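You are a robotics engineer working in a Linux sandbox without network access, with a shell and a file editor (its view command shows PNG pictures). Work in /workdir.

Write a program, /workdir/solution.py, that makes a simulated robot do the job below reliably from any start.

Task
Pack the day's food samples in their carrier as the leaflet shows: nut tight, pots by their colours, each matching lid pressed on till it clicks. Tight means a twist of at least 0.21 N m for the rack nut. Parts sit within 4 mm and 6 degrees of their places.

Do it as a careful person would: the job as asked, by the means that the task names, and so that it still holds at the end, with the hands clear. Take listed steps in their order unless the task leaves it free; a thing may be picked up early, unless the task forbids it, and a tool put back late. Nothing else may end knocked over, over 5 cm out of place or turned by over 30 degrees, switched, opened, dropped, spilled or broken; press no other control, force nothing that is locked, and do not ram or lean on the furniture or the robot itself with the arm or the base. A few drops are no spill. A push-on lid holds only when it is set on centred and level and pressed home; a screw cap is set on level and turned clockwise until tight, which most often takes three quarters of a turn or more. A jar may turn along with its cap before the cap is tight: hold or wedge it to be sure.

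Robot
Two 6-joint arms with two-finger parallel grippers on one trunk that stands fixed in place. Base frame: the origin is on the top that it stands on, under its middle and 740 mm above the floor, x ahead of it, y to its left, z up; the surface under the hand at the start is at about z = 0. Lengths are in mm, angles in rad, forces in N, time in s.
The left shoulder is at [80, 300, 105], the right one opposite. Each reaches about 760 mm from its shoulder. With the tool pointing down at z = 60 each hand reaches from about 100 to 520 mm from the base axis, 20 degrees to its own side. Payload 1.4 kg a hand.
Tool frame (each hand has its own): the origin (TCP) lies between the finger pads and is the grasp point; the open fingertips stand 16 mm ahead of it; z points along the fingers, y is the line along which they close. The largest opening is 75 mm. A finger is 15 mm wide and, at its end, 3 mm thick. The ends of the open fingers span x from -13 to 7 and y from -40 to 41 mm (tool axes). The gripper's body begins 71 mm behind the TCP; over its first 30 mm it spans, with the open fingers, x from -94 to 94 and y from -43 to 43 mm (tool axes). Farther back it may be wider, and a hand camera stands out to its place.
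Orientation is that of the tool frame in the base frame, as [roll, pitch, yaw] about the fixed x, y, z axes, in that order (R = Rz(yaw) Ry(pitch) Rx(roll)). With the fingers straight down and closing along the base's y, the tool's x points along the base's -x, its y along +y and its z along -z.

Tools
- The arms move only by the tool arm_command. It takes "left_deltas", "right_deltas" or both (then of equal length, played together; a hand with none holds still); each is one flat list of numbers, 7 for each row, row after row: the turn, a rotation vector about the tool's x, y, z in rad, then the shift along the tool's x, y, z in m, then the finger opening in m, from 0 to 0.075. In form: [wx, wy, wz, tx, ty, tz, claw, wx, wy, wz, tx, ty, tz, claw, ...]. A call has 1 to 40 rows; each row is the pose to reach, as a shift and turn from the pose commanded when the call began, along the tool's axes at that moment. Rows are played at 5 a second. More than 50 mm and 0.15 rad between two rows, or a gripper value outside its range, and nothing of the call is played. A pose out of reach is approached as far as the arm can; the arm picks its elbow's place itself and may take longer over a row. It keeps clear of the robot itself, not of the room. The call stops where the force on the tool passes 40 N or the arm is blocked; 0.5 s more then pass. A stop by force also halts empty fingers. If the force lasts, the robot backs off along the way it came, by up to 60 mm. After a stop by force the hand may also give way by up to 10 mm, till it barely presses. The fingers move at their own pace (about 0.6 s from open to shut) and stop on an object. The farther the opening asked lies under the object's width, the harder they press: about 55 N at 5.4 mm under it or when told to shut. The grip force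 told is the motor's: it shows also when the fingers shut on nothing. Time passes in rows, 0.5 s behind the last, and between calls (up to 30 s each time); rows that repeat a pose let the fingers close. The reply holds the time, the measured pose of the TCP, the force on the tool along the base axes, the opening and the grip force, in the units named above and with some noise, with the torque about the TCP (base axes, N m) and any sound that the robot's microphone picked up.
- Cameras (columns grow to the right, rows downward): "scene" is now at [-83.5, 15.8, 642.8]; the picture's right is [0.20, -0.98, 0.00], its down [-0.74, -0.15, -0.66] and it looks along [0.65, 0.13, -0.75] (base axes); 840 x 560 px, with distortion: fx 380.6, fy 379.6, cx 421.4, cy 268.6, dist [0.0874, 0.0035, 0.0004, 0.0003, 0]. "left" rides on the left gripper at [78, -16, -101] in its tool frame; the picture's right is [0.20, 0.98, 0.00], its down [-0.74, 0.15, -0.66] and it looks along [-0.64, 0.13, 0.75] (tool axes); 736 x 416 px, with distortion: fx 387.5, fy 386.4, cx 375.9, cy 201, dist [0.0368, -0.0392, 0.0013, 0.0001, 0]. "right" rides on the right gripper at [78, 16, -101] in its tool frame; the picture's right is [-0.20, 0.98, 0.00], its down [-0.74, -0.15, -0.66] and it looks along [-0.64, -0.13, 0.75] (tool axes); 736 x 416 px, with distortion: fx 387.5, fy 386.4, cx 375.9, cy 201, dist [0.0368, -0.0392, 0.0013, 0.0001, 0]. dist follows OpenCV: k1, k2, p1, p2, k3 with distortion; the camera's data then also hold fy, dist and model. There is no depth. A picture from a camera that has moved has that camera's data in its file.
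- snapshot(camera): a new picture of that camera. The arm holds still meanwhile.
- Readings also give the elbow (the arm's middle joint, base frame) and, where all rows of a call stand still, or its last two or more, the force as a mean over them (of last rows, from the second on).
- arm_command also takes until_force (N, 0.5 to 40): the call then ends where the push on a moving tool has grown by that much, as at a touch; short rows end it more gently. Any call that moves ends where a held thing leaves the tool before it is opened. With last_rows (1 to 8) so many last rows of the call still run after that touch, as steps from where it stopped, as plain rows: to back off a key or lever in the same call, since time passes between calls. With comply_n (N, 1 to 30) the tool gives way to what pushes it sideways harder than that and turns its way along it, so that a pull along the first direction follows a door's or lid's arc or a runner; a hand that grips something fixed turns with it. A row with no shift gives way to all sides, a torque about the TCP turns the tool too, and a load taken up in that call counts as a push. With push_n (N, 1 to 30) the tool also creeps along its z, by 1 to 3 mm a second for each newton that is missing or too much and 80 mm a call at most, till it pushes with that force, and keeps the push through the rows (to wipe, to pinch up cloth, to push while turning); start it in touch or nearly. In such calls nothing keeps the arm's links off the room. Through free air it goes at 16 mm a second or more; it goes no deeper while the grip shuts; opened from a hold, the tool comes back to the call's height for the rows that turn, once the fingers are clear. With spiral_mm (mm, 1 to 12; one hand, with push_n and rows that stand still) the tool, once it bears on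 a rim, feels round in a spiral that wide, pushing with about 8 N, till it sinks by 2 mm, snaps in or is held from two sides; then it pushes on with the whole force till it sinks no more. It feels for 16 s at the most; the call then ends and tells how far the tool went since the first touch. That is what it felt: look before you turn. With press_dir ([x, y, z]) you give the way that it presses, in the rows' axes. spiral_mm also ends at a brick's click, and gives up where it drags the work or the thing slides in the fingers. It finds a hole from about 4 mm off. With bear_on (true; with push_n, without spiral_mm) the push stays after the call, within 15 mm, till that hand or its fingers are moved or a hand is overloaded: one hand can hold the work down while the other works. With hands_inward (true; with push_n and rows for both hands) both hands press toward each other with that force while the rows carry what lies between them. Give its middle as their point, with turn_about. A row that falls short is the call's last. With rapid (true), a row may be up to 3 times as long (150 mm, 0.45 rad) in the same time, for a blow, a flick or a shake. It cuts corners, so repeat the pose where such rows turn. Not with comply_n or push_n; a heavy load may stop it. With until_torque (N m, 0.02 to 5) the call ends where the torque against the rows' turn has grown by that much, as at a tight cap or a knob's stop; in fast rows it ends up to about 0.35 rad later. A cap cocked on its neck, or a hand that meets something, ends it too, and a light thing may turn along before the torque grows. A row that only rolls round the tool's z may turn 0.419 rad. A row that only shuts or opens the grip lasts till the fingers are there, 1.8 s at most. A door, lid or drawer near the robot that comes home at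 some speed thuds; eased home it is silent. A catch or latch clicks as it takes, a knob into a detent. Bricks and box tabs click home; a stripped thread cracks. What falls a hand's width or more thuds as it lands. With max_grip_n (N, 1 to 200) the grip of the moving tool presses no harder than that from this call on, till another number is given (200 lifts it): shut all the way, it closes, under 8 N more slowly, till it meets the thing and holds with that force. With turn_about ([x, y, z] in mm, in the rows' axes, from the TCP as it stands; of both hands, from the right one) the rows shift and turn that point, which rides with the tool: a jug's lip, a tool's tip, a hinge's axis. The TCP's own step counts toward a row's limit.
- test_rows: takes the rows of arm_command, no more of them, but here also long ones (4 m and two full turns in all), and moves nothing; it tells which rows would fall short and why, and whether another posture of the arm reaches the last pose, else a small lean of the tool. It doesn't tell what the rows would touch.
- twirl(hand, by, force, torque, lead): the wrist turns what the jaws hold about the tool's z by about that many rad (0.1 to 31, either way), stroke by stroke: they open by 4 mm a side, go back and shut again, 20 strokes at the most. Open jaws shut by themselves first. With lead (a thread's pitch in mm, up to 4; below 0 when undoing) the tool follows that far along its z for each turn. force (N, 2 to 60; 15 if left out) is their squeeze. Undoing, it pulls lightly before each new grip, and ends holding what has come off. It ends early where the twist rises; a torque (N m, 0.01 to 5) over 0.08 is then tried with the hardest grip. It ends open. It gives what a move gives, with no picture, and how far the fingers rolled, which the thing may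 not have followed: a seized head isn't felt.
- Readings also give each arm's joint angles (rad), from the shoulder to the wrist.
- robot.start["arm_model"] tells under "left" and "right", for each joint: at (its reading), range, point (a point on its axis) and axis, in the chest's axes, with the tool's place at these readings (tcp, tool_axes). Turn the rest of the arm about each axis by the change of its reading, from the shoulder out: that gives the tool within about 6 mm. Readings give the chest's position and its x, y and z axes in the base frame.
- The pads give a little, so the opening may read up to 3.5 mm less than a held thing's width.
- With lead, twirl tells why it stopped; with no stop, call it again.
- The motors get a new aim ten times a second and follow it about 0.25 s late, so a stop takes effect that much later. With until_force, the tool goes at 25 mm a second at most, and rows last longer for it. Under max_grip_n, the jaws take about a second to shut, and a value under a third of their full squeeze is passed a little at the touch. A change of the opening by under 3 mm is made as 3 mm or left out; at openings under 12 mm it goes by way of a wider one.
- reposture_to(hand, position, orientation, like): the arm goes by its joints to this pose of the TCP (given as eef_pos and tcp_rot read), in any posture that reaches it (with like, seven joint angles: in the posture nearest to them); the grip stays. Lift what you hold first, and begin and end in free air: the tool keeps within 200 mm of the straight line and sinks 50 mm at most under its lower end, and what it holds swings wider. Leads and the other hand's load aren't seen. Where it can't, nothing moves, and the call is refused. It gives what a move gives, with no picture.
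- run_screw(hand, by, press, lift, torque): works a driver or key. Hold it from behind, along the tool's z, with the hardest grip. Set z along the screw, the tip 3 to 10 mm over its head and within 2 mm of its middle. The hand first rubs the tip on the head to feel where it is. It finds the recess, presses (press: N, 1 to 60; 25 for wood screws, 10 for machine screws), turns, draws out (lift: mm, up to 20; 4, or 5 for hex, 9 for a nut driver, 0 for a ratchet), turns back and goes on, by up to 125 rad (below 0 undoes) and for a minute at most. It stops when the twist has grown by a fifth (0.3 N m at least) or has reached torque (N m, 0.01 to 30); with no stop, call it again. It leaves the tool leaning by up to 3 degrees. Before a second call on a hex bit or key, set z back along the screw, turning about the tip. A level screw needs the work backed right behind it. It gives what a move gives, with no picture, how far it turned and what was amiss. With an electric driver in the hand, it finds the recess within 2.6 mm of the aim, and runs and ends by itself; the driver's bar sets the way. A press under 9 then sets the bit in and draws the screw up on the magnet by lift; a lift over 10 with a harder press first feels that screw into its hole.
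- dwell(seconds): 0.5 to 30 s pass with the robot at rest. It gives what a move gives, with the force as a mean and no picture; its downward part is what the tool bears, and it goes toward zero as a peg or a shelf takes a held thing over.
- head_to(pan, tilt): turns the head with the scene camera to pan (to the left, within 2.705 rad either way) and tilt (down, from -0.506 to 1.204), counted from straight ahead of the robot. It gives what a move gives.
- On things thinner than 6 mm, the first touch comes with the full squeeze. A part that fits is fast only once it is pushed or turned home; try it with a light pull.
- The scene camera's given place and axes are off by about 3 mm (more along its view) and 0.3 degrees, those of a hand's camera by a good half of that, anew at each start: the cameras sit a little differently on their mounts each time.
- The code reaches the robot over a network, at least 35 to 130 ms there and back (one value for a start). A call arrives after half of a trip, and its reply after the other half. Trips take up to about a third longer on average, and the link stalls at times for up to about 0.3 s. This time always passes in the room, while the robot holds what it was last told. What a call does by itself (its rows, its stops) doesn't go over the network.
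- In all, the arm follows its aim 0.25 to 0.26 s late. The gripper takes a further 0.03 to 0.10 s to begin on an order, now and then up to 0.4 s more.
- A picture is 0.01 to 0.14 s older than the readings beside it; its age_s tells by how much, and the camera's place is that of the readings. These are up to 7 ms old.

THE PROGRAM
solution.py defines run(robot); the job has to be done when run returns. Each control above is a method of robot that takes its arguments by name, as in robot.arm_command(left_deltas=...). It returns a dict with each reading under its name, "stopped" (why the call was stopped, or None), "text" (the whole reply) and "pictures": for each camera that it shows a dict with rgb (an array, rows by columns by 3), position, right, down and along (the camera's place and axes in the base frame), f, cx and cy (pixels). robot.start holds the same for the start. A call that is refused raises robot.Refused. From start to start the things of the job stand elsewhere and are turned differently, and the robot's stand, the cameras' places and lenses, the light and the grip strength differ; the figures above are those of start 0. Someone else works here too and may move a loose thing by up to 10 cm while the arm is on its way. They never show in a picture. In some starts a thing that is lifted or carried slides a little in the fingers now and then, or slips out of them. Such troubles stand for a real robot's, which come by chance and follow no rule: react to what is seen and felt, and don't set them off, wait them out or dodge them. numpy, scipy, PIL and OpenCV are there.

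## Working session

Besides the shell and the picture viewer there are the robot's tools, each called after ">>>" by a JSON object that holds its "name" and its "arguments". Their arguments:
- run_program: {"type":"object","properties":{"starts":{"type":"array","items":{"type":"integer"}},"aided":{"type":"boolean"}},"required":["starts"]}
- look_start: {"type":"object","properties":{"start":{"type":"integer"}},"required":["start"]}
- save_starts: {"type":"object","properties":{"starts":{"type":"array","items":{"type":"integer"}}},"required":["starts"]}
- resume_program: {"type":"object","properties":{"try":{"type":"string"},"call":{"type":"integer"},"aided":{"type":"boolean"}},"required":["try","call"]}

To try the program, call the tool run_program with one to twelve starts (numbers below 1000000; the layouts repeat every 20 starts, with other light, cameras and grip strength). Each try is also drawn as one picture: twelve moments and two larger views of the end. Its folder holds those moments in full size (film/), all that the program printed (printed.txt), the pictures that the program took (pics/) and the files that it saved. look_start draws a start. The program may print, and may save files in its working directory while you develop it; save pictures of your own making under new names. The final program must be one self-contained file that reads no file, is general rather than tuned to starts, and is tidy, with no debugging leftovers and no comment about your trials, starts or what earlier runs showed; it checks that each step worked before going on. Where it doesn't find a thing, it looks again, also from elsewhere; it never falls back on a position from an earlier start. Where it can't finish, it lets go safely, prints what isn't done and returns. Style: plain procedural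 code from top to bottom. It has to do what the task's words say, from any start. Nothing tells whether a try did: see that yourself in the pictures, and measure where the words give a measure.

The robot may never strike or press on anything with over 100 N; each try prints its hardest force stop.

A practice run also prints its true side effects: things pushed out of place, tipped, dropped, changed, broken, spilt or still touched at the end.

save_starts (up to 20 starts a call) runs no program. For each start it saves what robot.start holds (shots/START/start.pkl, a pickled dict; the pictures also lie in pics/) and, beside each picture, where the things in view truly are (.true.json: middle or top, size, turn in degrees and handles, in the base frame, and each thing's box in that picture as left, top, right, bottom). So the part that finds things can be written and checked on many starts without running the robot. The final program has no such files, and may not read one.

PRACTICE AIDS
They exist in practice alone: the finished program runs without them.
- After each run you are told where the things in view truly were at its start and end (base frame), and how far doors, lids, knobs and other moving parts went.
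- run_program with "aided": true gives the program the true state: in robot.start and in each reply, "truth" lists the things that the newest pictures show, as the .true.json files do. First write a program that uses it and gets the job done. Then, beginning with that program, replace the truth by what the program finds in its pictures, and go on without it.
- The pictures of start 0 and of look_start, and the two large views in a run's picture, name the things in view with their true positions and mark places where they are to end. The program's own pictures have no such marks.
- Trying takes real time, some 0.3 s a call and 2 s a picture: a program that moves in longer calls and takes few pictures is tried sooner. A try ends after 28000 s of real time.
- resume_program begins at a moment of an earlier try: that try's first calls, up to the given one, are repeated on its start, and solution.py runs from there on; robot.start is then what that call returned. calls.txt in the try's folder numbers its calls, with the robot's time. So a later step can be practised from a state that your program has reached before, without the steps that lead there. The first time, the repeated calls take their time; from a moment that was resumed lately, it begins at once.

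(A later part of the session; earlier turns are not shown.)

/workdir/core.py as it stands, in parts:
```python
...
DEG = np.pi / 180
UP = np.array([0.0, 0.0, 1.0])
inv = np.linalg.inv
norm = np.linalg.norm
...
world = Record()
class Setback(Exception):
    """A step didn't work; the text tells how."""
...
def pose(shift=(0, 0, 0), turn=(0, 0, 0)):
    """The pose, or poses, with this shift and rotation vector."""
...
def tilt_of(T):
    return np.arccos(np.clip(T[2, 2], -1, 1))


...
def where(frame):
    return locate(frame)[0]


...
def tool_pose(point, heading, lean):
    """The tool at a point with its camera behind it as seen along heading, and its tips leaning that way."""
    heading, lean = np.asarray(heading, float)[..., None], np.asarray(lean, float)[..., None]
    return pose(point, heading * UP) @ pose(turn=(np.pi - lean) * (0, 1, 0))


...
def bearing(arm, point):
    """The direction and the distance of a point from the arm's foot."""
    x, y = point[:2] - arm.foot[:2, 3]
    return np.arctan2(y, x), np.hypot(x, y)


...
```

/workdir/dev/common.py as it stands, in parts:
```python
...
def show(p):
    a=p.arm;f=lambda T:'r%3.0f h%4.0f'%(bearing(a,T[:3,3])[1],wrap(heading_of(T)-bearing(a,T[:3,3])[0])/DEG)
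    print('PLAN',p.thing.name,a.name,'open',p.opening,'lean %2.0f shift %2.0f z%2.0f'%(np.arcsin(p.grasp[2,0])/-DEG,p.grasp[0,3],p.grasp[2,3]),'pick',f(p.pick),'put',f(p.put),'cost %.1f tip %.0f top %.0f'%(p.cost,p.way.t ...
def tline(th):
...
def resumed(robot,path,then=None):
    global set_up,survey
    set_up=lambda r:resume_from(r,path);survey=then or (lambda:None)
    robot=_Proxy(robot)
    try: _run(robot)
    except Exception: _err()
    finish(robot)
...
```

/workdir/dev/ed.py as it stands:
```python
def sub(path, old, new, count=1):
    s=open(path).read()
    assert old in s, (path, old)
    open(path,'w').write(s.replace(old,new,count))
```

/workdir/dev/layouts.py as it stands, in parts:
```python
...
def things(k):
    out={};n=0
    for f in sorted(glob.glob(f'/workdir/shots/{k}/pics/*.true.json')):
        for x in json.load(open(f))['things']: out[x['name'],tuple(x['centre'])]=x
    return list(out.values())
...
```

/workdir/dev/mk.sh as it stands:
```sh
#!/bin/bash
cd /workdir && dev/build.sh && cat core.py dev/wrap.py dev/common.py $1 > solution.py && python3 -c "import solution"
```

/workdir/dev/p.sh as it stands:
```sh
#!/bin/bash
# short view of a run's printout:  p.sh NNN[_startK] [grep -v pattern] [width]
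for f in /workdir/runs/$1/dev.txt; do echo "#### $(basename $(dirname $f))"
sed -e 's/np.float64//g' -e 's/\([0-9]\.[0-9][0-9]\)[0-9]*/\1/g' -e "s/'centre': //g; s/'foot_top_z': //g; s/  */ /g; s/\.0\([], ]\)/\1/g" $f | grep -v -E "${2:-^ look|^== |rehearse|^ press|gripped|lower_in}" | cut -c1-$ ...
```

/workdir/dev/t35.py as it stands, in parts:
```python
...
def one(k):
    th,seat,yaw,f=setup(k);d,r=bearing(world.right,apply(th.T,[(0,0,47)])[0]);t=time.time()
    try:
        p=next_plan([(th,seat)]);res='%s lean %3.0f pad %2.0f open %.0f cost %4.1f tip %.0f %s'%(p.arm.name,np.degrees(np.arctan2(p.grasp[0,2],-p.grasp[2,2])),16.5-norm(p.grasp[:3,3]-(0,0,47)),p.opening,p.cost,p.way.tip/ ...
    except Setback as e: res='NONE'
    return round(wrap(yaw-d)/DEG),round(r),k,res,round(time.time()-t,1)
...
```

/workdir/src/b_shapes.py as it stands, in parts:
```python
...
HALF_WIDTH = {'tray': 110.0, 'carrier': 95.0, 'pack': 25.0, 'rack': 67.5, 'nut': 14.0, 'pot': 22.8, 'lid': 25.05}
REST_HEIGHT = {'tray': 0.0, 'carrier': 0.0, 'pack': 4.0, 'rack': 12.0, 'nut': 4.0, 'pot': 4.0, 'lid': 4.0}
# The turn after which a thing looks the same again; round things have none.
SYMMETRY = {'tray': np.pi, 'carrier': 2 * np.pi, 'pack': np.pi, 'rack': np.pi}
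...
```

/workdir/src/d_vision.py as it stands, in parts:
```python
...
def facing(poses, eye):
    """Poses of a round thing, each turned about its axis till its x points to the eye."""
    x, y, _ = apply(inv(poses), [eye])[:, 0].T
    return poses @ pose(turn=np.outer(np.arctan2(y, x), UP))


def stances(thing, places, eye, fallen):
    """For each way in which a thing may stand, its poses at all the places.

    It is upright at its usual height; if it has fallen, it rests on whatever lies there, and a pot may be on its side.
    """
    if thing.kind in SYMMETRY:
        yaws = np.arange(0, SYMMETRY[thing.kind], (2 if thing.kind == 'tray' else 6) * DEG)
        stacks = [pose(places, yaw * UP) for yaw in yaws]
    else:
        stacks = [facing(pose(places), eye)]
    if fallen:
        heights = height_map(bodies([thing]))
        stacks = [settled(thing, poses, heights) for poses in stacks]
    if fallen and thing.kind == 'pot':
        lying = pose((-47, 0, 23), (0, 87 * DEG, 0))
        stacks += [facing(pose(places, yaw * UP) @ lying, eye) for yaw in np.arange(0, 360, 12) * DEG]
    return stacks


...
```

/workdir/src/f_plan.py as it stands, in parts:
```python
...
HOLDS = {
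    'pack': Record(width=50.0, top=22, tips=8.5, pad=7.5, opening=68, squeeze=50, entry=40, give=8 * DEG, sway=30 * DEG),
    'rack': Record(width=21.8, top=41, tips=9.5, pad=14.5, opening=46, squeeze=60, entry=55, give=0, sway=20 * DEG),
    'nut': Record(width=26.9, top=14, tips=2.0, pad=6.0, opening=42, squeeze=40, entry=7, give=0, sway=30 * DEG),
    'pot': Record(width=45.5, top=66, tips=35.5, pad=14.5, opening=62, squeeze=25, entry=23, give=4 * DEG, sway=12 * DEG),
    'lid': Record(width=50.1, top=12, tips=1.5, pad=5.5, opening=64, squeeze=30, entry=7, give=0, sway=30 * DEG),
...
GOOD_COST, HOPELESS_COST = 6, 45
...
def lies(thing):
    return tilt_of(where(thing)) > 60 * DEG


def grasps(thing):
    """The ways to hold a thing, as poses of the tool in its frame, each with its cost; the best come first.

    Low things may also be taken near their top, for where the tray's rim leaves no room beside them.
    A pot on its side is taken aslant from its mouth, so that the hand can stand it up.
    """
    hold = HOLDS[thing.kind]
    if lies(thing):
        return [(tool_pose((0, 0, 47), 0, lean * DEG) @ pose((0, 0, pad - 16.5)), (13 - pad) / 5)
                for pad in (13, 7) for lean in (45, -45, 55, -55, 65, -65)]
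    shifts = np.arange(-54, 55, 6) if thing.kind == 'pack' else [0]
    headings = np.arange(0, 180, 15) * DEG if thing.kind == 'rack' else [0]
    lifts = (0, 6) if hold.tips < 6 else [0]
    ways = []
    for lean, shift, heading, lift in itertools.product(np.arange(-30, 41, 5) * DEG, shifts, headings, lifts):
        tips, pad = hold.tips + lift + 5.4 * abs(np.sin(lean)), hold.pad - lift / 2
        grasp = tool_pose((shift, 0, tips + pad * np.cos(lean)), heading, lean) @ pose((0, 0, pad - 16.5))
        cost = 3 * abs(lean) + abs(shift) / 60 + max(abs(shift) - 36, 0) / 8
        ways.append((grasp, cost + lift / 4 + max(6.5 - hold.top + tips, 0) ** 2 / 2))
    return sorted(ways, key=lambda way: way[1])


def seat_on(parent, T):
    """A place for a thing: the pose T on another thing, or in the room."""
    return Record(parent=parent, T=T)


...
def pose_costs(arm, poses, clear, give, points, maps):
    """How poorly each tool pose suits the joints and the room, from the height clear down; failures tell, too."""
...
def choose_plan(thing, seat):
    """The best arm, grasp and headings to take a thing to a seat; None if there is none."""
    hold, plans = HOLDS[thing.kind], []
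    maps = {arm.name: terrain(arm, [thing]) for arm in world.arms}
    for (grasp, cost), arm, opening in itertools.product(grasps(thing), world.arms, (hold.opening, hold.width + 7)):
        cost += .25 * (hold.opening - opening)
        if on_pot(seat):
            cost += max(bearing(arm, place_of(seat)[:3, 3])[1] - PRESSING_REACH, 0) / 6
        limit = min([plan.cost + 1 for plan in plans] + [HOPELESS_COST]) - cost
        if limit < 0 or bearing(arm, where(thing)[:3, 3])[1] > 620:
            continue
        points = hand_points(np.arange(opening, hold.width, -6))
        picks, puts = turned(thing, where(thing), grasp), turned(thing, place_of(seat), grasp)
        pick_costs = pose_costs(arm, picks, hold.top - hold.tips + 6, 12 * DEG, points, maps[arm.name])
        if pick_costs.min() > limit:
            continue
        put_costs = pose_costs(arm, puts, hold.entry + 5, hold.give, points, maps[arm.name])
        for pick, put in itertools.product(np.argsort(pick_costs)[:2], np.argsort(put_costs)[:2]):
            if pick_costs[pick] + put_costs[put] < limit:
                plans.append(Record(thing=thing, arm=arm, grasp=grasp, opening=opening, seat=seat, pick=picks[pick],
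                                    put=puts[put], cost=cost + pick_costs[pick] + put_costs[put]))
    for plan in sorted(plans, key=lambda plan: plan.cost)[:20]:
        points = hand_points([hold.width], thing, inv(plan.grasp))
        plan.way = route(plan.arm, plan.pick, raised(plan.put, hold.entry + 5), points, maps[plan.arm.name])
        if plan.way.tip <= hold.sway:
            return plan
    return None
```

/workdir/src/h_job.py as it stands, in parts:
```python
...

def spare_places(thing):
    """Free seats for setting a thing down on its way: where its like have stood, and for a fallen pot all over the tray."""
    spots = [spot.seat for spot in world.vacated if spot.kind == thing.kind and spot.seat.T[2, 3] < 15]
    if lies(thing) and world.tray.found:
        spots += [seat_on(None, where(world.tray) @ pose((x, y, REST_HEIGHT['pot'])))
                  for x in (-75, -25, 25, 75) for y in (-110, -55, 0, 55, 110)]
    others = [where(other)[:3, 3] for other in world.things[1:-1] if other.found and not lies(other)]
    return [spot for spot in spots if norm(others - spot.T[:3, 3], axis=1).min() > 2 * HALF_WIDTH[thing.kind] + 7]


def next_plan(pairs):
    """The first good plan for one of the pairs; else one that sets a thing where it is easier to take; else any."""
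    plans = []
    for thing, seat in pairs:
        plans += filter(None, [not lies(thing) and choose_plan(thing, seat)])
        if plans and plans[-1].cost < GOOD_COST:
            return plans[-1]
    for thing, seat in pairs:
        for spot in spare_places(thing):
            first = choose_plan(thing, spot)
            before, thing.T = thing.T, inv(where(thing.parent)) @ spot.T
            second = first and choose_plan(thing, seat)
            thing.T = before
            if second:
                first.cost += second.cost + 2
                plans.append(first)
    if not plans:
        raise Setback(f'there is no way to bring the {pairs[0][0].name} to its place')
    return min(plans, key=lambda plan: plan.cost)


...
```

```bash
cd /workdir; python - <<'E'
import sys; sys.path.insert(0,'dev')
from ed import sub
F='src/f_plan.py'
sub(F,"""        return [(tool_pose((0, 0, 47), 0, lean * DEG) @ pose((0, 0, pad - 16.5)), (13 - pad) / 5)
                for pad in (13, 7) for lean in (45, -45, 55, -55, 65, -65)]""","""        return [(tool_pose((0, 0, 53), 0, lean * DEG) @ pose((0, 0, pad - 16.5)), (13 - pad) / 5)
                for pad in (13, 7) for lean in (52, 62, -45, -55, 90, -90, 110, -110)]""")
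H='src/h_job.py'
s=open(H).read()
a=s.index("def spare_places(");b=s.index("    if not plans:\n        raise Setback(f'there is no way")
open(H,'w').write(s[:a]+'''def detours(thing, seat):
    """Pairs of a free place where a thing may be set down on its way, and the seat that it would go to from there.

    These are where its like have stood.  A fallen pot may be stood up all over the tray, or be laid there more handily.
    """
    places = [spot.seat.T for spot in world.vacated if spot.kind == thing.kind and spot.seat.T[2, 3] < 15]
    if lies(thing) and world.tray.found:
        places += [where(world.tray) @ pose((x, y, 4)) for x in (-75, -25, 25, 75) for y in (-110, -55, 0, 55, 110)]
    others = [where(other)[:3, 3] for other in world.things[1:-1] if other.found and not lies(other)]
    places = [T for T in places if norm(others - T[:3, 3], axis=1).min() > 2 * HALF_WIDTH[thing.kind] + 7]
    pairs = [(seat_on(None, T), seat) for T in places]
    for T in places * lies(thing):
        inward = bearing(min(world.arms, key=lambda arm: bearing(arm, T[:3, 3])[1]), T[:3, 3])[0] + np.pi
        pairs.append((seat_on(None, pose(T[:3, 3], inward * UP) @ ON_ITS_SIDE), seat_on(None, T)))
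    return pairs


def next_plan(pairs):
    """The first good plan for one of the pairs; else one that sets a thing where it is easier to take; else any."""
    plans = []
    for thing, seat in pairs:
        plans += filter(None, [not lies(thing) and choose_plan(thing, seat)])
        if plans and plans[-1].cost < GOOD_COST:
            return plans[-1]
    for thing, seat in pairs:
        for spot, goal in detours(thing, seat):
            first = choose_plan(thing, spot)
            before, thing.T = thing.T, inv(where(thing.parent)) @ spot.T
            second = first and choose_plan(thing, goal)
            thing.T = before
            if second:
                first.cost += second.cost + (2 if goal is seat else 12)
                plans.append(first)
'''+s[b:])
sub('src/b_shapes.py',"# The turn after which","ON_ITS_SIDE = pose((-33, 0, 20.2), (0, 86.5 * DEG, 0))  # a pot's pose then, from the spot under its middle\n# The turn after which")
sub('src/d_vision.py',"""        lying = pose((-47, 0, 23), (0, 87 * DEG, 0))
        stacks += [facing(pose(places, yaw * UP) @ lying, eye) for""","""        stacks += [facing(pose(places, yaw * UP) @ ON_ITS_SIDE, eye) for""")
sub(F,"""    return tilt_of(where(thing)) > 60 * DEG""","""    return bool(tilt_of(where(thing)) > 60 * DEG)""")
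sub('dev/t35.py','(0,0,47)),p.opening','(0,0,53)),p.opening')
E
dev/build.sh; time python dev/t35.py 40
```

```text
mouth    1 r 423 #12 left lean -90 pad 13 open 62 cost 16.0 tip 0 TURN 17.6s
mouth    3 r 398 # 5 NONE 4.8s
mouth   -6 r 206 #37 right lean  62 pad 13 open 62 cost  4.5 tip 0  24.8s
mouth   17 r 174 # 2 right lean  62 pad 13 open 62 cost  3.5 tip 0  15.5s
mouth   23 r 283 #35 right lean  62 pad 13 open 62 cost 10.0 tip 4  14.0s
mouth  -24 r 365 #25 left lean 110 pad  7 open 62 cost 42.2 tip 0 TURN 9.6s
mouth   28 r 339 #21 right lean  62 pad 13 open 62 cost 14.2 tip 10  9.7s
mouth  -34 r 335 #27 NONE 3.0s
mouth   48 r 111 # 6 right lean  62 pad 13 open 62 cost  7.0 tip 8  18.8s
mouth  -49 r 290 # 7 right lean  62 pad 13 open 62 cost  5.9 tip 0  12.3s
mouth  -54 r 270 #22 right lean  62 pad 13 open 62 cost 10.7 tip 8  7.7s
mouth  -55 r 307 #10 right lean  62 pad 13 open 62 cost 11.3 tip 10  7.9s
mouth   56 r 200 # 3 right lean -90 pad  7 open 62 cost 15.4 tip 0 TURN 14.8s
mouth  -57 r 377 #28 NONE 10.4s
mouth  -66 r 283 #19 right lean -90 pad  7 open 62 cost 14.7 tip 0 TURN 7.4s
mouth  -71 r 308 #26 right lean  62 pad 13 open 62 cost  9.3 tip 4  11.4s
mouth  -72 r 368 # 8 right lean  62 pad 13 open 62 cost 11.6 tip 0  21.6s
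mouth  -73 r 364 #34 right lean  62 pad 13 open 62 cost  6.9 tip 0  18.7s
mouth   76 r 367 # 0 right lean  62 pad  7 open 62 cost 47.8 tip 0  5.8s
mouth  -86 r 383 #15 right lean -55 pad 13 open 62 cost 12.7 tip 12  8.2s
mouth   94 r 174 #13 right lean -90 pad  7 open 62 cost 15.1 tip 0 TURN 7.0s
mouth  -98 r 167 #18 right lean  62 pad 13 open 62 cost  8.2 tip 0  14.7s
mouth -103 r 134 #14 right lean  62 pad 13 open 62 cost 12.9 tip 12  28.4s
mouth -106 r 105 #16 right lean -90 pad  7 open 52 cost 53.8 tip 0 TURN 11.1s
mouth  108 r 165 # 1 right lean -55 pad 13 open 62 cost  7.5 tip 0  21.0s
mouth -125 r 279 # 9 right lean -55 pad  7 open 62 cost  5.9 tip 0  12.7s
mouth -125 r 222 #17 right lean  62 pad 13 open 62 cost  7.3 tip 0  28.8s
mouth -125 r 189 #20 right lean -55 pad  7 open 62 cost  8.7 tip 0  15.2s
mouth  127 r 236 #30 right lean -90 pad  7 open 62 cost 16.3 tip 0 TURN 13.0s
mouth -134 r 157 #31 right lean -55 pad  7 open 62 cost  7.9 tip 0  23.4s
mouth -135 r 319 #23 right lean -55 pad  7 open 62 cost  8.7 tip 0  11.0s
mouth -151 r 182 #36 right lean -55 pad 13 open 62 cost 11.0 tip 0  22.6s
mouth  154 r 196 #11 right lean -55 pad 13 open 62 cost  4.2 tip 0  19.2s
mouth  157 r 176 #24 right lean -55 pad 13 open 62 cost  5.6 tip 0  23.4s
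mouth -161 r 336 #33 right lean -90 pad  7 open 62 cost 17.0 tip 0 TURN 7.2s
mouth -165 r 313 #32 right lean -90 pad  7 open 62 cost 17.0 tip 0 TURN 5.8s
mouth  170 r 163 #39 right lean  52 pad  7 open 62 cost 13.8 tip 10  20.0s
mouth  177 r 257 # 4 right lean -55 pad  7 open 52 cost 11.5 tip 0  27.4s
mouth  178 r 262 #29 right lean -90 pad  7 open 62 cost 26.5 tip 0 TURN 3.7s
mouth  178 r 257 #38 right lean -90 pad  7 open 62 cost 24.2 tip 8 TURN 5.9s
real	4m51.827s
user	9m11.395s
sys	0m10.396s
```

```bash
cd /workdir; python - <<'E'
import sys; sys.path.insert(0,'dev')
from ed import sub
F='src/f_plan.py'
sub(F,"""        pick_costs = pose_costs(arm, picks, hold.top - hold.tips + 6, 12 * DEG, points, maps[arm.name])""","""        pick_costs = pose_costs(arm, picks, hold.top - hold.tips + 6, give, points, maps[arm.name])""")
sub(F,"""    hold, plans = HOLDS[thing.kind], []
""","""    hold, give, plans = HOLDS[thing.kind], (4 if lies(thing) else 12) * DEG, []
""")
sub('dev/common.py',"np.arcsin(p.grasp[2,0])/-DEG","np.arctan2(p.grasp[0,2],-p.grasp[2,2])/DEG")
E
grep -n "checkpoint 29[0-9]\|FIND\|slipped" runs/034_start100/dev.txt | head; cat > dev/x16.py <<'E'

def run(robot): resumed(robot,'/workdir/runs/034_start100/state_298.pkl')
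E
ls runs/034_start100/state_29*; sed -n 292,300p runs/034_start100/calls.txt; dev/mk.sh dev/x16.py
```

```text
161:the green pot slipped out
163:FIND green pot
195:== checkpoint 294 gripped t=795 cpu 59
198:the blue pot slipped out
200:FIND blue pot
201:== checkpoint 298 find t=803 cpu 60
244:FIND blue pot
286:FIND blue pot
330:FIND blue pot
runs/034_start100/state_294.pkl
runs/034_start100/state_298.pkl
292 792.4 s arm_command
293 792.5 s snapshot
294 795.4 s arm_command
295 799.4 s arm_command
296 801.0 s arm_command
297 802.6 s arm_command
298 802.7 s snapshot
299 812.0 s arm_command
300 813.0 s arm_command
```

>>> {"name": "resume_program", "arguments": {"try": "034_start100", "call": 298, "aided": true}}

```text
start 100: the program ran to its end; ended at 1298 s after 195 calls; force stops 0; side effects: none; picture: runs/040_start100/film.png
truly, at the start (base frame, mm): sample carrier middle [282.0, 60.0, 53.0], turned -82.0 degrees; cold pack middle [253.0, 309.0, 15.0], turned -92.0 degrees; cold pack middle [325.0, 306.0, 15.0], turned -92.0 degrees; pot rack middle [441.0, 311.0, 33.0], turned 85.0 degrees; lentil sample pot middle [381.0, -260.0, 37.0], turned -92.0 degrees; omelette sample pot middle [254.0, -176.0, 37.0], turned -92.0 degrees; salad sample pot middle [384.0, -180.0, 37.0], turned -92.0 degrees; custard sample pot middle [251.0, -256.0, 37.0], turned -92.0 degrees; rack nut middle [237.0, -108.0, 11.0], turned -100.0 degrees; red pot lid middle [320.0, -138.0, 10.0], turned -92.0 degrees; blue pot lid middle [455.0, -133.0, 10.0], turned -92.0 degrees; green pot lid middle [451.0, -263.0, 10.0], turned -92.0 degrees; yellow pot lid middle [317.0, -223.0, 10.0], turned -92.0 degrees; cold pack tray middle [365.0, 305.0,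 6.0], turned -92.0 degrees; sample pot tray middle [358.0, -189.0, 5.0], turned -92.0 degrees; red napkin middle [323.0, -445.0, 25.0], its own corners [[270.0, -353.0, 6.0], [270.0, -498.0, 7.0], [350.0, -537.0, 49.0], [384.0, -357.0, 6.0]], 35% lying open
truly, at the end (base frame, mm): sample carrier middle [282.0, 61.0, 53.0], turned -82.0 degrees; cold pack middle [321.0, 66.0, 21.0], turned -82.0 degrees; cold pack middle [244.0, 53.0, 21.0], turned 98.0 degrees; pot rack middle [282.0, 60.0, 71.0], turned 98.0 degrees; lentil sample pot middle [315.0, 111.0, 65.0], turned -42.0 degrees; omelette sample pot middle [328.0, 20.0, 65.0], turned -101.0 degrees; salad sample pot middle [236.0, 100.0, 65.0], turned 22.0 degrees; custard sample pot middle [249.0, 9.0, 65.0], turned -55.0 degrees; rack nut middle [282.0, 61.0, 98.0], turned -9.0 degrees; red pot lid middle [315.0, 111.0, 97.0], turned -53.0 degrees; blue pot lid middle [328.0, 20.0, 97.0], turned -73.0 degrees; green pot lid middle [236.0, 100.0, 97.0], turned 26.0 degrees; yellow pot lid middle [249.0, 9.0, 97.0], turned -32.0 degrees; red napkin middle [323.0, -445.0, 25.0], its own corners [[270.0, -353.0, 6.0], [270.0, -498.0, 7.0], [350.0, -537.0, 49.0], [384.0, -357.0, 6.0]], 35% lying open; cane basket middle [295.0, -428.0, 20.0], turned -90.0 degrees; teal t-shirt middle [457.0, 559.0, 48.0], its own corners (two of the hem, then the upper outer ends) [[466.0, 465.0, 8.0], [439.0, 569.0, 6.0], [586.0, 478.0, 16.0], [398.0, 490.0, 5.0]], the middle of its top edge [490.0, 669.0, 9.0], 12% lying open
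```

```bash
cd /workdir; dev/p.sh '040*' '^== |^ press|xxx' 200 | head -60
```

```text
#### 040_start100
 look 299 scene: carrier 0.95/0.4 0,0 | rack 0.87/0.7 0,0 | rlid 0.97/0.6 0,0 | glid 1.00/0.4 0,0 | ylid 1.00/0.4 0,0 | rpot 0.93/1 0,0 | gpot 0.90/1 0,0 | ypot 0.90/1 0,0 | nut 0.79/0.8 0,0 | ptray 0
FIND blue pot
 look 303 scene: carrier 0.94/0.4 0,0 | rack 0.87/0.7 0,0 | rlid 0.98/1 0,0 | blid 1.00/1 0,0 | glid 1.00/1 0,0 | ylid 1.00/1 0,0 | rpot 0.93/1 0,0 | gpot 0.90/1 0,0 | ypot 0.84/1 0,0 | nut 0.79/0.8 0
 look search scene blue pot True ['0.97/0.9', '0.62/0.9', '0.55/1.0']
 look 306 right: carrier 1.00/0.3 0.5,0.1 | rack 0.90/0.3 0.4,0.1 | rlid 0.98/1 0.3,0 | blid 1.00/1 0.1,0 | glid 0.98/1 0.1,0 | ylid 0.94/0.5 0,0 | bpot 0.92/0.9 4.3,2.6 | ptray 0.83/0.5 0.1,0.0
 blue pot: true [246, -92] z[-4, 63] yaw -96 tilt 84 est [280.3 -98.7 26.5] yaw 7.5
PLAN yellow pot right open 62 lean 10 shift -0 z53 pick r200 h 1 put r367 h -7 cost 0.6 tip 0 top 125 
 look 308 right: rlid 1.00/1 0.8,0.1 | glid 0.98/1 0.3,0 | ylid 1.00/0.6 0.1,0 | bpot 0.90/0.6 0.6,0.5 | ypot 0.90/0.9 0.1,0 | ptray 0.97/0.4 0.2,0.0
 look 310 right: rlid 1.00/0.9 0.3,0 | glid 1.00/1 0.1,0 | ylid 1.00/0.5 0.1,0 | bpot 0.85/0.5 0.1,0 | ypot 0.83/1 0,0 | ptray 1.00/0.4 0.1,0.0
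 rehearse at 38: track [0.5 0.4 0.3] miss [0.6 0.2 0.4] rot [-0. 0. 0.2] trim [-1. -8. 1. -1. 0. 1.]
 look 312 right: rlid 1.00/0.6 0.6,0.1 | glid 0.94/1 0.3,0 | ylid 1.00/0.3 0.1,0 | bpot 0.91/0.3 1.8,0.1 | ypot 0.79/1 0.1,0 | ptray 0.97/0.4 0.2,0.0
 rehearse at 0: track [ 0.2 -0.5 0.3] miss [ 0.1 -0.1 0.3] rot [ 0.1 -0.3 0.2] trim [ 1. -3. -3. 3. 1. 4.]
 gripped 44.1
 look 315 right: rack 0.95/0.3 0.7,0.1 | blid 1.00/0.6 0.5,0 | rpot 0.78/0.3 0.4,0 | gpot 0.89/0.7 0.2,0.2 | ypot 0.79/0.9 4,2.1 | ptray 0.76/0.2 1,0.4
 look 317 right: rack 0.94/0.3 1,0.1 | blid 1.00/0.4 0.2,0 | rpot 0.63/0.4 0.1,0 | gpot 0.94/0.6 0.1,0 | ypot 0.80/0.9 0.1,0.1 | nut 0.86/0.4 0.1,0.1
 rehearse at 35: track [ 0.3 0.8 -0.5] miss [ 0.1 1.6 -0.4] rot [-0.1 -0.1 0.4] trim [-0. -5. -3. 3. -2. 5.]
 look 319 right: rack 0.97/0.3 0.3,0.1 | blid 1.00/0.4 0.3,0 | rpot 0.69/0.4 0.2,0 | gpot 0.98/0.6 0.1,0 | ypot 0.82/0.9 0,0.1 | nut 0.76/0.6 0.1,0.0
 rehearse at 28: track [-0.3 0.9 0.1] miss [-0.4 0.6 0.1] rot [ 0.1 0.1 -0.2] trim [-2. -3. -5. 3. -2. 0.]
 lower_in left 0.9 off [-0.3 -0.5 0.9]
 look 326 right: rack 0.94/0.4 0.3,0 | blid 1.00/0.6 0.5,0 | rpot 0.81/0.7 0.1,0 | gpot 0.97/0.5 0.1,0 | ypot 0.87/0.9 0.9,0.1 | nut 0.81/0.8 0.1,0.0
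 placed [0.5 0.4 0.4] tilt 0.1 SITS yellow pot: true [249, 9] z[32, 98] yaw -55 tilt 0
 look 327 scene: carrier 0.94/0.3 0,0 | rack 0.83/0.5 0,0 | rlid 0.98/0.7 0,0 | ylid 1.00/0.7 0,0 | rpot 0.91/0.8 0,0 | bpot 0.94/1 0,0 | gpot 0.88/1 0,0 | ypot 0.92/0.9 0,0 | nut 0.70/0.3 0,0.0
PLAN blue pot right open 52.5 lean -55 shift 8 z58 pick r272 h -73 put r270 h-116 cost 12.3 tip 0 top 90 RELAY
 look 329 right: rack 0.88/0.1 1,0.2 | rlid 0.97/0.5 0.3,0.1 | blid 1.00/1 0.3,0.1 | glid 1.00/0.4 0.1,0 | ylid 0.93/0.7 0.1,0 | bpot 0.85/0.8 0.5,0.5 | ypot 0.79/0.5 0.8,0.3 | ptray 0.96/0.7 0.3,0.2
 look 331 right: rack 0.94/0.2 0.8,0.1 | rlid 1.00/0.4 0.1,0 | blid 0.94/0.9 0.4,0.1 | glid 0.96/0.5 0.1,0 | ylid 0.96/0.4 0.1,0 | bpot 0.86/1 0.4,0.1 | ypot 0.97/0.4 0.2,0.3 | ptray 0.90/0.6 0.1,0.1
 rehearse at 38: track [0.8 1.7 0.4] miss [0.6 1.5 0.4] rot [0.1 0.2 0.5] trim [-2. -4. -3. 4. 4. 5.]
 look 333 right: rack 0.85/0.2 0.7,0.1 | rlid 1.00/0.3 0.2,0.1 | blid 0.97/0.6 0.1,0 | glid 0.95/0.6 0,0 | bpot 0.87/1 1.9,2.2 | ypot 0.95/0.3 0.2,0.1 | ptray 0.89/0.4 0.1,0.0
 rehearse at 0: track [ 0.2 -1. 0.7] miss [-0.7 -0.3 1.4] rot [0.6 2. 0.2] trim [ 1. -3. -1. 0. 4. 6.]
 gripped 43.9
 look 336 right: rack 0.96/0.1 1.9,0.3 | bpot 0.76/0.9 1.2,1.0
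 look 338 right: rack 1.00/0.1 0.9,0.1 | bpot 0.76/0.9 0.2,0.1
 rehearse at 35: track [-2.1 -0.7 -6.9] miss [-2.6 -0.3 -7.4] rot [-1.8 -0.4 0.6] trim [ 0. -7. -5. 11. -16. 4.]
 look 340 right: rack 1.00/0.1 0.1,0.1 | bpot 0.69/0.9 0,0.0
 rehearse at 28: track [-0.3 -0.4 -1.4] miss [-0.3 -0.3 -1.4] rot [-0.8 -0.1 0.5] trim [ -2. -11. 2. 4. -30. 6.]
 lower_in left 5.5 off [-1.4 0.1 5.5]
JIGGLE blue pot 2
 lower_in left 7 off [-0.2 1.3 7. ]
JIGGLE blue pot 4
 lower_in left 6.3 off [-0.4 1.7 6.3]
STUCK blue pot
 blue pot: true [249, -107] z[9, 78] yaw -84 tilt 4 est [ 251.8 -103.3 10.4] yaw -55.3
 look 348 right: rack 0.92/0.2 0.8,0.1 | bpot 0.65/0.9 0.1,0.0
 look 350 right: rack 0.93/0.1 0.8,0.1 | bpot 0.76/0.9 0,0.0
 rehearse at 35: track [-1. 0.6 -0.3] miss [-0.8 0. -0.4] rot [-0.1 -0.2 0. ] trim [ 1. -7. -4. 6. -30. 7.]
 look 352 right: rack 1.00/0.1 0.4,0.1 | bpot 0.73/0.9 0,0.0
 rehearse at 28: track [ 0.4 0.1 -0.3] miss [ 0.3 0.3 -0.5] rot [-0.1 -0. 0.1] trim [ -1. -8. -2. 6. -30. 6.]
 lower_in left 4.8 off [-1. 1.3 4.8]
JIGGLE blue pot 2
 lower_in left 4.2 off [0.3 2. 4.2]
 look 361 right: rack 0.90/0.3 0.5,0.1 | bpot 0.82/1 5.2,2.7 | ypot 0.97/0.4 0.3,0.1
 placed [3.7 1.1 1.3] tilt 1.3 NOT SEATED blue pot: true [249, -106] z[4, 70] yaw -83 tilt 0
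 look 362 scene: carrier 0.95/0.4 0,0 | rack 0.83/0.7 0,0 | rlid 1.00/0.5 0,0 | blid 1.00/1 0,0 | rpot 0.94/1 0,0 | bpot 0.85/0.9 0,0 | gpot 0.91/1 0,0 | ypot 0.88/1 0,0 | nut 0.80/0.8 0,0 | ptray 0.9
PLAN blue pot left open 62 lean 10 shift -0 z53 pick r445 h 33 put r385 h -3 cost 0.9 tip 0 top 134 
 look 366 left: rack 0.98/0.2 0.5,0.1 | rlid 0.92/0.6 0.4,0 | blid 1.00/0.7 0,0 | glid 1.00/0.9 0.2,0 | ylid 0.92/0.6 2.6,0.2 | bpot 0.92/0.8 1.3,0.2 | ypot 0.91/0.3 0.3,0.1 | ptray 0.93/0.5 0.2,0.1
 look 368 left: rack 0.95/0.2 0.2,0 | rlid 0.93/0.5 0.4,0 | blid 1.00/0.5 0,0 | glid 1.00/0.9 0.2,0 | ylid 1.00/0.4 0.1,0 | bpot 0.87/0.9 0.2,0.3 | ypot 0.90/0.3 0.2,0 | ptray 0.96/0.5 0.2,0.0
 rehearse at 38: track [ 0.8 -0. 0.9] miss [0.6 0.1 0.9] rot [-0.3 -0. 0.2] trim [-2. -7. 5. -3. -5. 2.]
 look 370 left: rack 0.92/0.2 0.5,0.1 | blid 0.97/0.5 0.2,0 | glid 0.89/0.6 0.3,0 | bpot 0.86/1 0.3,0.3 | ptray 1.00/0.4 0.4,0.1
 rehearse at 0: track [ 0.3 -0.1 -1.2] miss [-0.2 -0.6 -1.4] rot [ 0.3 -0.3 -0.3] trim [ -0. -12. 8. -5. -5. -2.]
 gripped 44.1
```

```bash
cd /workdir && wc -l src/*.py && cat src/a_head.py src/b_shapes.py
```

```text
   85 src/a_head.py
  235 src/b_shapes.py
  207 src/c_filter.py
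  376 src/d_vision.py
  183 src/e_move.py
  230 src/f_plan.py
  172 src/g_find.py
  431 src/h_job.py
 1919 total
"""Pack the day's food samples in their carrier.

The leaflet's order is followed: two cold packs, the rack, its nut, four pots, four lids.

The arms' readings are some millimetres and degrees off, so a Kalman filter holds the pose of every
thing and camera together with the errors of both arms.  Each picture corrects it, by matching the
known outlines of the things to the edges in the picture.  Every grasp and every setting down is
aimed from a fresh picture and checked in another.

Lengths are in mm, angles in rad.  Poses are 4x4 matrices; a thing's frame is at the middle of its foot.
"""
import itertools
from types import SimpleNamespace as Record

import cv2
import numpy as np
from scipy.linalg import block_diag
from scipy.spatial import ConvexHull
from scipy.spatial.transform import Rotation

DEG = np.pi / 180
UP = np.array([0.0, 0.0, 1.0])
inv = np.linalg.inv
norm = np.linalg.norm

# All that is known of the robot and the room; set_up() fills it.
world = Record()


class Setback(Exception):
    """A step didn't work; the text tells how."""


# ------------------------------------------------------------------------------------------ poses

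def pose(shift=(0, 0, 0), turn=(0, 0, 0)):
    """The pose, or poses, with this shift and rotation vector."""
    shift, turn = np.broadcast_arrays(np.asarray(shift, float), np.asarray(turn, float))
    T = np.zeros(shift.shape[:-1] + (4, 4))
    T[..., :3, :3] = Rotation.from_rotvec(np.array(turn).reshape(-1, 3)).as_matrix().reshape(turn.shape + (3,))
    T[..., :3, 3] = shift
    T[..., 3, 3] = 1
    return T


def pose_of(position, rotation):
    return pose(position, Rotation.from_matrix(rotation).as_rotvec())


def nudge(twist):
    return pose(twist[..., :3], twist[..., 3:])


def twist_of(T):
    return np.concatenate([T[..., :3, 3], Rotation.from_matrix(T[..., :3, :3]).as_rotvec()], -1)


def apply(T, points):
    """Points moved by one pose or by each of several."""
    return np.asarray(points, float) @ np.swapaxes(T[..., :3, :3], -1, -2) + T[..., None, :3, 3]


def adjoint(T):
    """Carries a twist given in the frame T over to the frame that T is given in."""
    R = T[:3, :3]
    return np.block([[R, np.cross(T[:3, 3], R.T).T], [np.zeros((3, 3)), R]])


def unit(v):
    v = np.asarray(v, float)
    return v / np.maximum(norm(v, axis=-1, keepdims=True), 1e-9)


def yaw_of(T):
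    return np.arctan2(T[1, 0], T[0, 0])


def tilt_of(T):
    return np.arccos(np.clip(T[2, 2], -1, 1))


def wrap(angle, period=2 * np.pi):
    return (angle + period / 2) % period - period / 2


# ----------------------------------------------------------------------------------------- shapes

# The corner of the carrier (signs of x and y) that bears each colour's label.
CORNERS = {'red': (-1, 1), 'blue': (1, 1), 'green': (-1, -1), 'yellow': (1, -1)}
HOLE_X, HOLE_Y = 46.1, 40.1
PIN_X, PIN_TOP, STUD_TOP = 89.2, 63.7, 105.0
FLOOR_TOP, PACK_TOP, WALL_TOP, TUBE_TOP, THREAD_START = 10.0, 32.0, 50.0, 91.0, 98.5
POCKET_Y, PACK_END, LID_REST = 40.0, 76.0, 60.0
HALF_WIDTH = {'tray': 110.0, 'carrier': 95.0, 'pack': 25.0, 'rack': 67.5, 'nut': 14.0, 'pot': 22.8, 'lid': 25.05}
REST_HEIGHT = {'tray': 0.0, 'carrier': 0.0, 'pack': 4.0, 'rack': 12.0, 'nut': 4.0, 'pot': 4.0, 'lid': 4.0}
ON_ITS_SIDE = pose((-33, 0, 20.2), (0, 86.5 * DEG, 0))  # a pot's pose then, from the spot under its middle
# The turn after which a thing looks the same again; round things have none.
SYMMETRY = {'tray': np.pi, 'carrier': 2 * np.pi, 'pack': np.pi, 'rack': np.pi}

# How the colour steps across an outline, from outside to inside; 'any' takes every step.
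STEPS = {'any': (0, 0, 0), 'light': (1, 1, 1), 'dark': (-1, -1, -1), 'ice': (-.8, .1, .7),
         'red': (1, -.5, -.5), 'green': (-.5, 1, -.5), 'blue': (-.7, -.1, .8), 'yellow': (.5, .5, -1)}
STEP_NAMES = list(STEPS)
STEP_WEIGHTS = unit(list(STEPS.values()))
HUES = {'red': 4 * DEG, 'yellow': 49 * DEG, 'green': 128 * DEG, 'blue': -138 * DEG, 'ice': -159 * DEG,
        'food': 52 * DEG}
TINTS = [*HUES, 'black']


def outline_points(points, along, outward, step):
    """Rows of an outline: the point, the way along the outline, the way out of it, the colour step."""
    points, along, outward = np.broadcast_arrays(points, unit(along), np.asarray(outward, float))
    return np.c_[points, along, outward, np.full(len(points), STEP_NAMES.index(step))]


def line(a, b, outward, step, count):
    way = np.subtract(b, a)
    return outline_points(a + way * (np.arange(count)[:, None] + .5) / count, way, outward, step)


def rectangle(xs, ys, z, step, count_x, count_y):
    (x0, x1), (y0, y1) = sorted(xs), sorted(ys)
    return np.vstack([line((x0, y0, z), (x1, y0, z), (0, -1, 0), step, count_x),
                      line((x0, y1, z), (x1, y1, z), (0, 1, 0), step, count_x),
                      line((x0, y0, z), (x0, y1, z), (-1, 0, 0), step, count_y),
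                      line((x1, y0, z), (x1, y1, z), (1, 0, 0), step, count_y)])


def circle(centre, radius, step, count, near=None, far=None, outward=None):
    """A level circle: all of it, or only the half near to a point, or the half far from it."""
    angle = np.arange(count) * 2 * np.pi / count
    spoke = np.c_[np.cos(angle), np.sin(angle), np.zeros(count)]
    rows = outline_points(centre + radius * spoke, np.cross(UP, spoke), spoke if outward is None else outward, step)
    for eye, side in ((near, 1), (far, -1)):
        if eye is not None:
            rows = rows[side * np.sum(unit(eye[:2] - rows[:, :2]) * spoke[:, :2], 1) > .15]
    return rows


def flanks(x, radius, z0, z1, step, count, eye):
    """The two straight sides of an upright cylinder, as seen from eye."""
    middle = np.arctan2(eye[1], eye[0] - x)
    half = np.arccos(min(1, radius / max(np.hypot(eye[1], eye[0] - x), 1)))
    spokes = [np.array([np.cos(a), np.sin(a), 0]) for a in (middle - half, middle + half)]
    return np.vstack([line((x, 0, z0) + radius * s, (x, 0, z1) + radius * s, s, step, count) for s in spokes])


def carrier_outline(eye):
    parts = [rectangle((a * 80.3, a * 98.2), (b * 52.3, b * 94.2), 50.3, colour, 4, 9)
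             for colour, (a, b) in CORNERS.items()]
    for a in (-1, 1):
        parts += [line((a * 100, -50, 50.3), (a * 100, 50, 50.3), (a, 0, 0), 'any', 8),
                  line((a * 77.5, -50, 50.3), (a * 77.5, 50, 50.3), (-a, 0, 0), 'any', 8),
                  line((-75, a * 95, 25), (75, a * 95, 25), (0, a, 0), 'any', 10),
                  line((-75, a * 86, 25), (75, a * 86, 25), (0, -a, 0), 'any', 10),
                  line((a * 58.3, -11, 21), (a * 58.3, 11, 21), (-a, 0, 0), 'any', 3),
                  flanks(a * PIN_X, 4, 52, 62, 'any', 3, eye),
                  circle((a * PIN_X, 0, 50.3), 4, 'any', 8, near=eye),
                  circle((a * PIN_X, 0, PIN_TOP), 3, 'any', 8, far=eye)]
    return parts + [flanks(0, 4, 20, 102, 'any', 12, eye), circle((0, 0, STUD_TOP), 3, 'any', 10, far=eye),
                    circle((0, 0, FLOOR_TOP), 4, 'any', 10, near=eye)]


def pack_outline(eye):
    parts = [rectangle((x - 4, x + 4), (-18, 18), 22, 'light', 1, 7) for x in (-60.2, 0, 60.2)]
    rounding = 5.3
    for side, half, length, count in (((0, 1, 0), 25, 70, 18), ((0, -1, 0), 25, 70, 18),
                                      ((1, 0, 0), 76, 19, 6), ((-1, 0, 0), 76, 19, 6)):
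        along = np.cross(UP, side)
        axis = np.multiply(side, half - rounding) + UP * (22 - rounding if eye @ side < half else rounding)
        outward = unit(np.cross(along, eye - axis))
        outward *= np.sign(outward @ side)
        middle = axis + rounding * outward
        parts.append(line(middle - length * along, middle + length * along, outward, 'ice', count))
    return parts


def finger_outline(width):
    parts = []
    for side in (-1, 1):
        for a, b, outward, count in (((6, 3.36, 12), (6, 6.89, -8), (0, 1, 0), 10),
                                     ((6, 10.29, -18), (6, 20.34, -42), (0, 1, 0), 10),
                                     ((-17.75, .05, 2), (-52.33, 2.4, -36), (-1, -1, 0), 16),
                                     ((5, .9, 16.87), (5, 1.7, 16.87), (0, 0, 1), 2)):
            ends = (np.array([a, b]) + (0, width / 2, 0)) * (1, side, 1)
            parts.append(line(*ends, np.multiply(outward, (1, side, 1)), 'dark', count))
    return parts


def band_shows(eye):
    """Whether the coloured band round a pot can be made out; from straight above it can't."""
    return norm(eye[:2]) - 23 > .15 * abs(eye[2] - 46)


def food_shows(eye):
    return eye[2] - 66 > .3 * norm(eye[:2])


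def pot_outline(colour, eye, close):
    parts = []
    if band_shows(eye):
        parts += [flanks(0, 22.8, 39, 53, colour, 3, eye),
                  circle((0, 0, 38.3), 22.8, colour, 36, near=eye, outward=-UP),
                  circle((0, 0, 56), 22.8, colour if close else 'any', 36, near=eye, outward=UP)]
    if not food_shows(eye):
        side = {'near' if eye[2] > 0 else 'far': eye}
        return parts + [flanks(0, 21, 6, 34, 'any', 9, eye), circle((0, 0, 0), 20.2, 'any', 36, **side),
                        circle((0, 0, 66), 22.5, 'any', 20, near=eye)]
    parts += [circle((0, 0, 62.2), 21, 'any' if close else 'yellow', 36, far=eye)]
    if close:
        return parts + [circle((0, 0, 66), 22.5, 'any', 28, far=eye), circle((0, 0, 0), 20.2, 'any', 28, near=eye)]
    return parts + [circle((0, 0, 64), 21, 'yellow', 36, near=eye)]


def outline(thing, eye):
    """The edges that a thing shows to an eye at this place of the thing's own frame."""
    colour, close = thing.colour, norm(eye) < 400
    if thing.kind == 'carrier':
        parts = carrier_outline(eye)
    elif thing.kind == 'fingers':
        parts = finger_outline(thing.parent.width)
    elif thing.kind == 'pack':
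        parts = pack_outline(eye)
    elif thing.kind == 'tray':
        parts = [line((a * 110, -130, z), (a * 110, 130, z), (a, 0, 0), 'dark', 24)
                 for a in (-1, 1) for z in [2 if a * eye[0] > 110 else 9]]
        parts += [line((-95, a * 145, z), (95, a * 145, z), (0, a, 0), 'dark', 18)
                  for a in (-1, 1) for z in [2 if a * eye[1] > 145 else 9]]
    elif thing.kind == 'rack':
        parts = [circle((a * HOLE_X, b * HOLE_Y, 4.4), 23.5, 'any', 24) for a, b in CORNERS.values()]
        parts += [circle((a * PIN_X, 0, 4.4), 4.7, 'any', 8) for a in (-1, 1)]
        parts += [rectangle((-100, 100), (-67.5, 67.5), 4.4, 'any', 20, 14), circle((0, 0, 41), 10.9, 'any', 16),
                  circle((0, 0, 41), 4.6, 'dark', 10), circle((0, 0, 4.4), 10.9, 'dark', 16, near=eye),
                  flanks(0, 10.9, 6, 38, 'dark', 5, eye)]
    elif thing.kind == 'pot':
        parts = pot_outline(colour, eye, close)
    elif thing.kind == 'lid':
        parts = [circle((0, 0, 12), 25.05, colour, 48, far=eye), circle((0, 0, 12), 25.05, 'any', 36, near=eye),
                 circle((0, 0, 0), 25.05, colour if close else 'any', 48, near=eye, outward=-UP),
                 flanks(0, 25.05, 2, 10, colour, 2, eye)]
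    else:
        parts = [circle((0, 0, 14), 14.25, 'any', 36, far=eye), circle((0, 0, 14), 14, 'any', 36, near=eye),
                 circle((0, 0, 14), 4.25, 'dark', 12), circle((0, 0, 0), 14, 'dark', 36, near=eye, outward=-UP)]
    rows = np.vstack(parts)
    rows[:, 3:6] *= np.sign(np.sum(np.cross(rows[:, 3:6], rows[:, 6:9]) * (eye - rows[:, :3]), 1))[:, None]
    return rows


def patches(thing, eye):
    """Points of a thing whose colour is known, and those colours as numbers in TINTS."""
    if thing.kind == 'carrier':
        spots = [((a * x, b * y, 50.3), colour) for colour, (a, b) in CORNERS.items()
                 for x, y in ((89, 58), (85, 73), (93, 73), (89, 88))]
    elif thing.kind == 'pack':
        spots = [((x, y, 22), 'ice') for x in (-69, -45, -15, 15, 45, 69) for y in (-14, 14)]
    elif thing.kind == 'lid':
        spots = [((*spot[:2], 12), thing.colour) for spot in circle((0, 0, 0), 18, 'any', 12)]
    elif thing.kind == 'pot':
        spots = [(spot[:3], 'food') for spot in circle((0, 0, 62.2), 12, 'any', 6) if food_shows(eye)]
        if band_shows(eye):
            spots += [(spot[:3], thing.colour) for spot in circle((0, 0, 46), 22.8, 'any', 20, near=eye)]
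    elif thing.kind == 'nut' and norm(eye[:2]) > .35 * eye[2]:
        spots = [(spot[:3], 'black') for spot in circle((0, 0, 7), 14, 'any', 16, near=eye)]
    else:
        spots = []
    return np.reshape([spot for spot, _ in spots], (-1, 3)), np.array([TINTS.index(tint) for _, tint in spots], int)


def solid(points):
    """The convex hull of these points."""
    hull = ConvexHull(np.array(list(points), float))
    return Record(planes=np.unique(hull.equations.round(6), axis=0), corners=hull.points,
                  faces=hull.points[hull.simplices])


def skin(solids):
    """Points all over the surface of solids, some 6 mm apart."""
    points = []
    for face in np.vstack([part.faces for part in solids]):
        n = int(norm(face - np.roll(face, 1, 0), axis=1).max() / 5) + 1
        points.append(np.array([(i, j, n - i - j) for i in range(n + 1) for j in range(n + 1 - i)]) / n @ face)
    points = np.vstack(points)
    return np.vstack([points[np.unique(points // 6, axis=0, return_index=True)[1]]] + [part.corners for part in solids])


def block(xs, ys, zs):
    return solid(itertools.product(xs, ys, zs))


def drum(radius, z0, z1, x=0):
    return solid(np.vstack([circle((x, 0, z), radius * 1.02, 'any', 12)[:, :3] for z in (z0, z1)]))


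SOLIDS = {
    'tray': [block((a * 106, a * 110), (-145, 145), (0, 10)) for a in (-1, 1)]
            + [block((-110, 110), (a * 141, a * 145), (0, 10)) for a in (-1, 1)],
    'carrier': [block((a * 77.5, a * 100), (-95, 95), (0, WALL_TOP)) for a in (-1, 1)]
               + [block((-78, 78), (a * 86, a * 95), (0, 25)) for a in (-1, 1)]
               + [drum(4, WALL_TOP, PIN_TOP, a * PIN_X) for a in (-1, 1)]
               + [drum(4, 0, STUD_TOP), block((-100, 100), (-95, 95), (0, FLOOR_TOP))],
    'pack': [solid(point for x, y, z in ((76, 25, (4, 18)), (72, 21, (0, 22)))
                   for point in itertools.product((-x, x), (-y, y), z))],
    'rack': [block((-100, 100), (-67.5, 67.5), (0, 4.4)), drum(10.9, 0, 41)],
    'nut': [drum(14, 0, 14)],
    'pot': [drum(21, 0, 62.2)],
    'lid': [drum(25.05, 0, 12)],
}

# Cuts through a finger, from its tip up: tool z, the span in x, the span in y outward from the pad.
FINGER_CUTS = ((16.5, (-5.4, 5.4), (0, 2.6)), (-12, (-31, 6), (0, 7.8)), (-52, (-67, 6.5), (0, 24.5)),
               (-64, (-78, 7), (0, 24.5)))
FINGER_SOLIDS = [solid((x, y, z) for z, xs, ys in pair for x in xs for y in ys)
                 for pair in zip(FINGER_CUTS, FINGER_CUTS[1:])]
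# The gripper's rail, its motor and the camera on its stalk: spans in the tool's x, y and z.
HAND_BLOCKS = (((-94, 8), (-62, 62), (-100, -64)), ((-80, -8), (-36, 36), (-200, -100)),
               ((8, 60), (-24, 24), (-135, -95)), ((60, 96), (-36, 36), (-135, -84)))
HAND_SOLIDS = [block(*spans) for spans in HAND_BLOCKS]
FINGER_SKIN, HAND_SKIN = skin(FINGER_SOLIDS), skin(HAND_SOLIDS)
```

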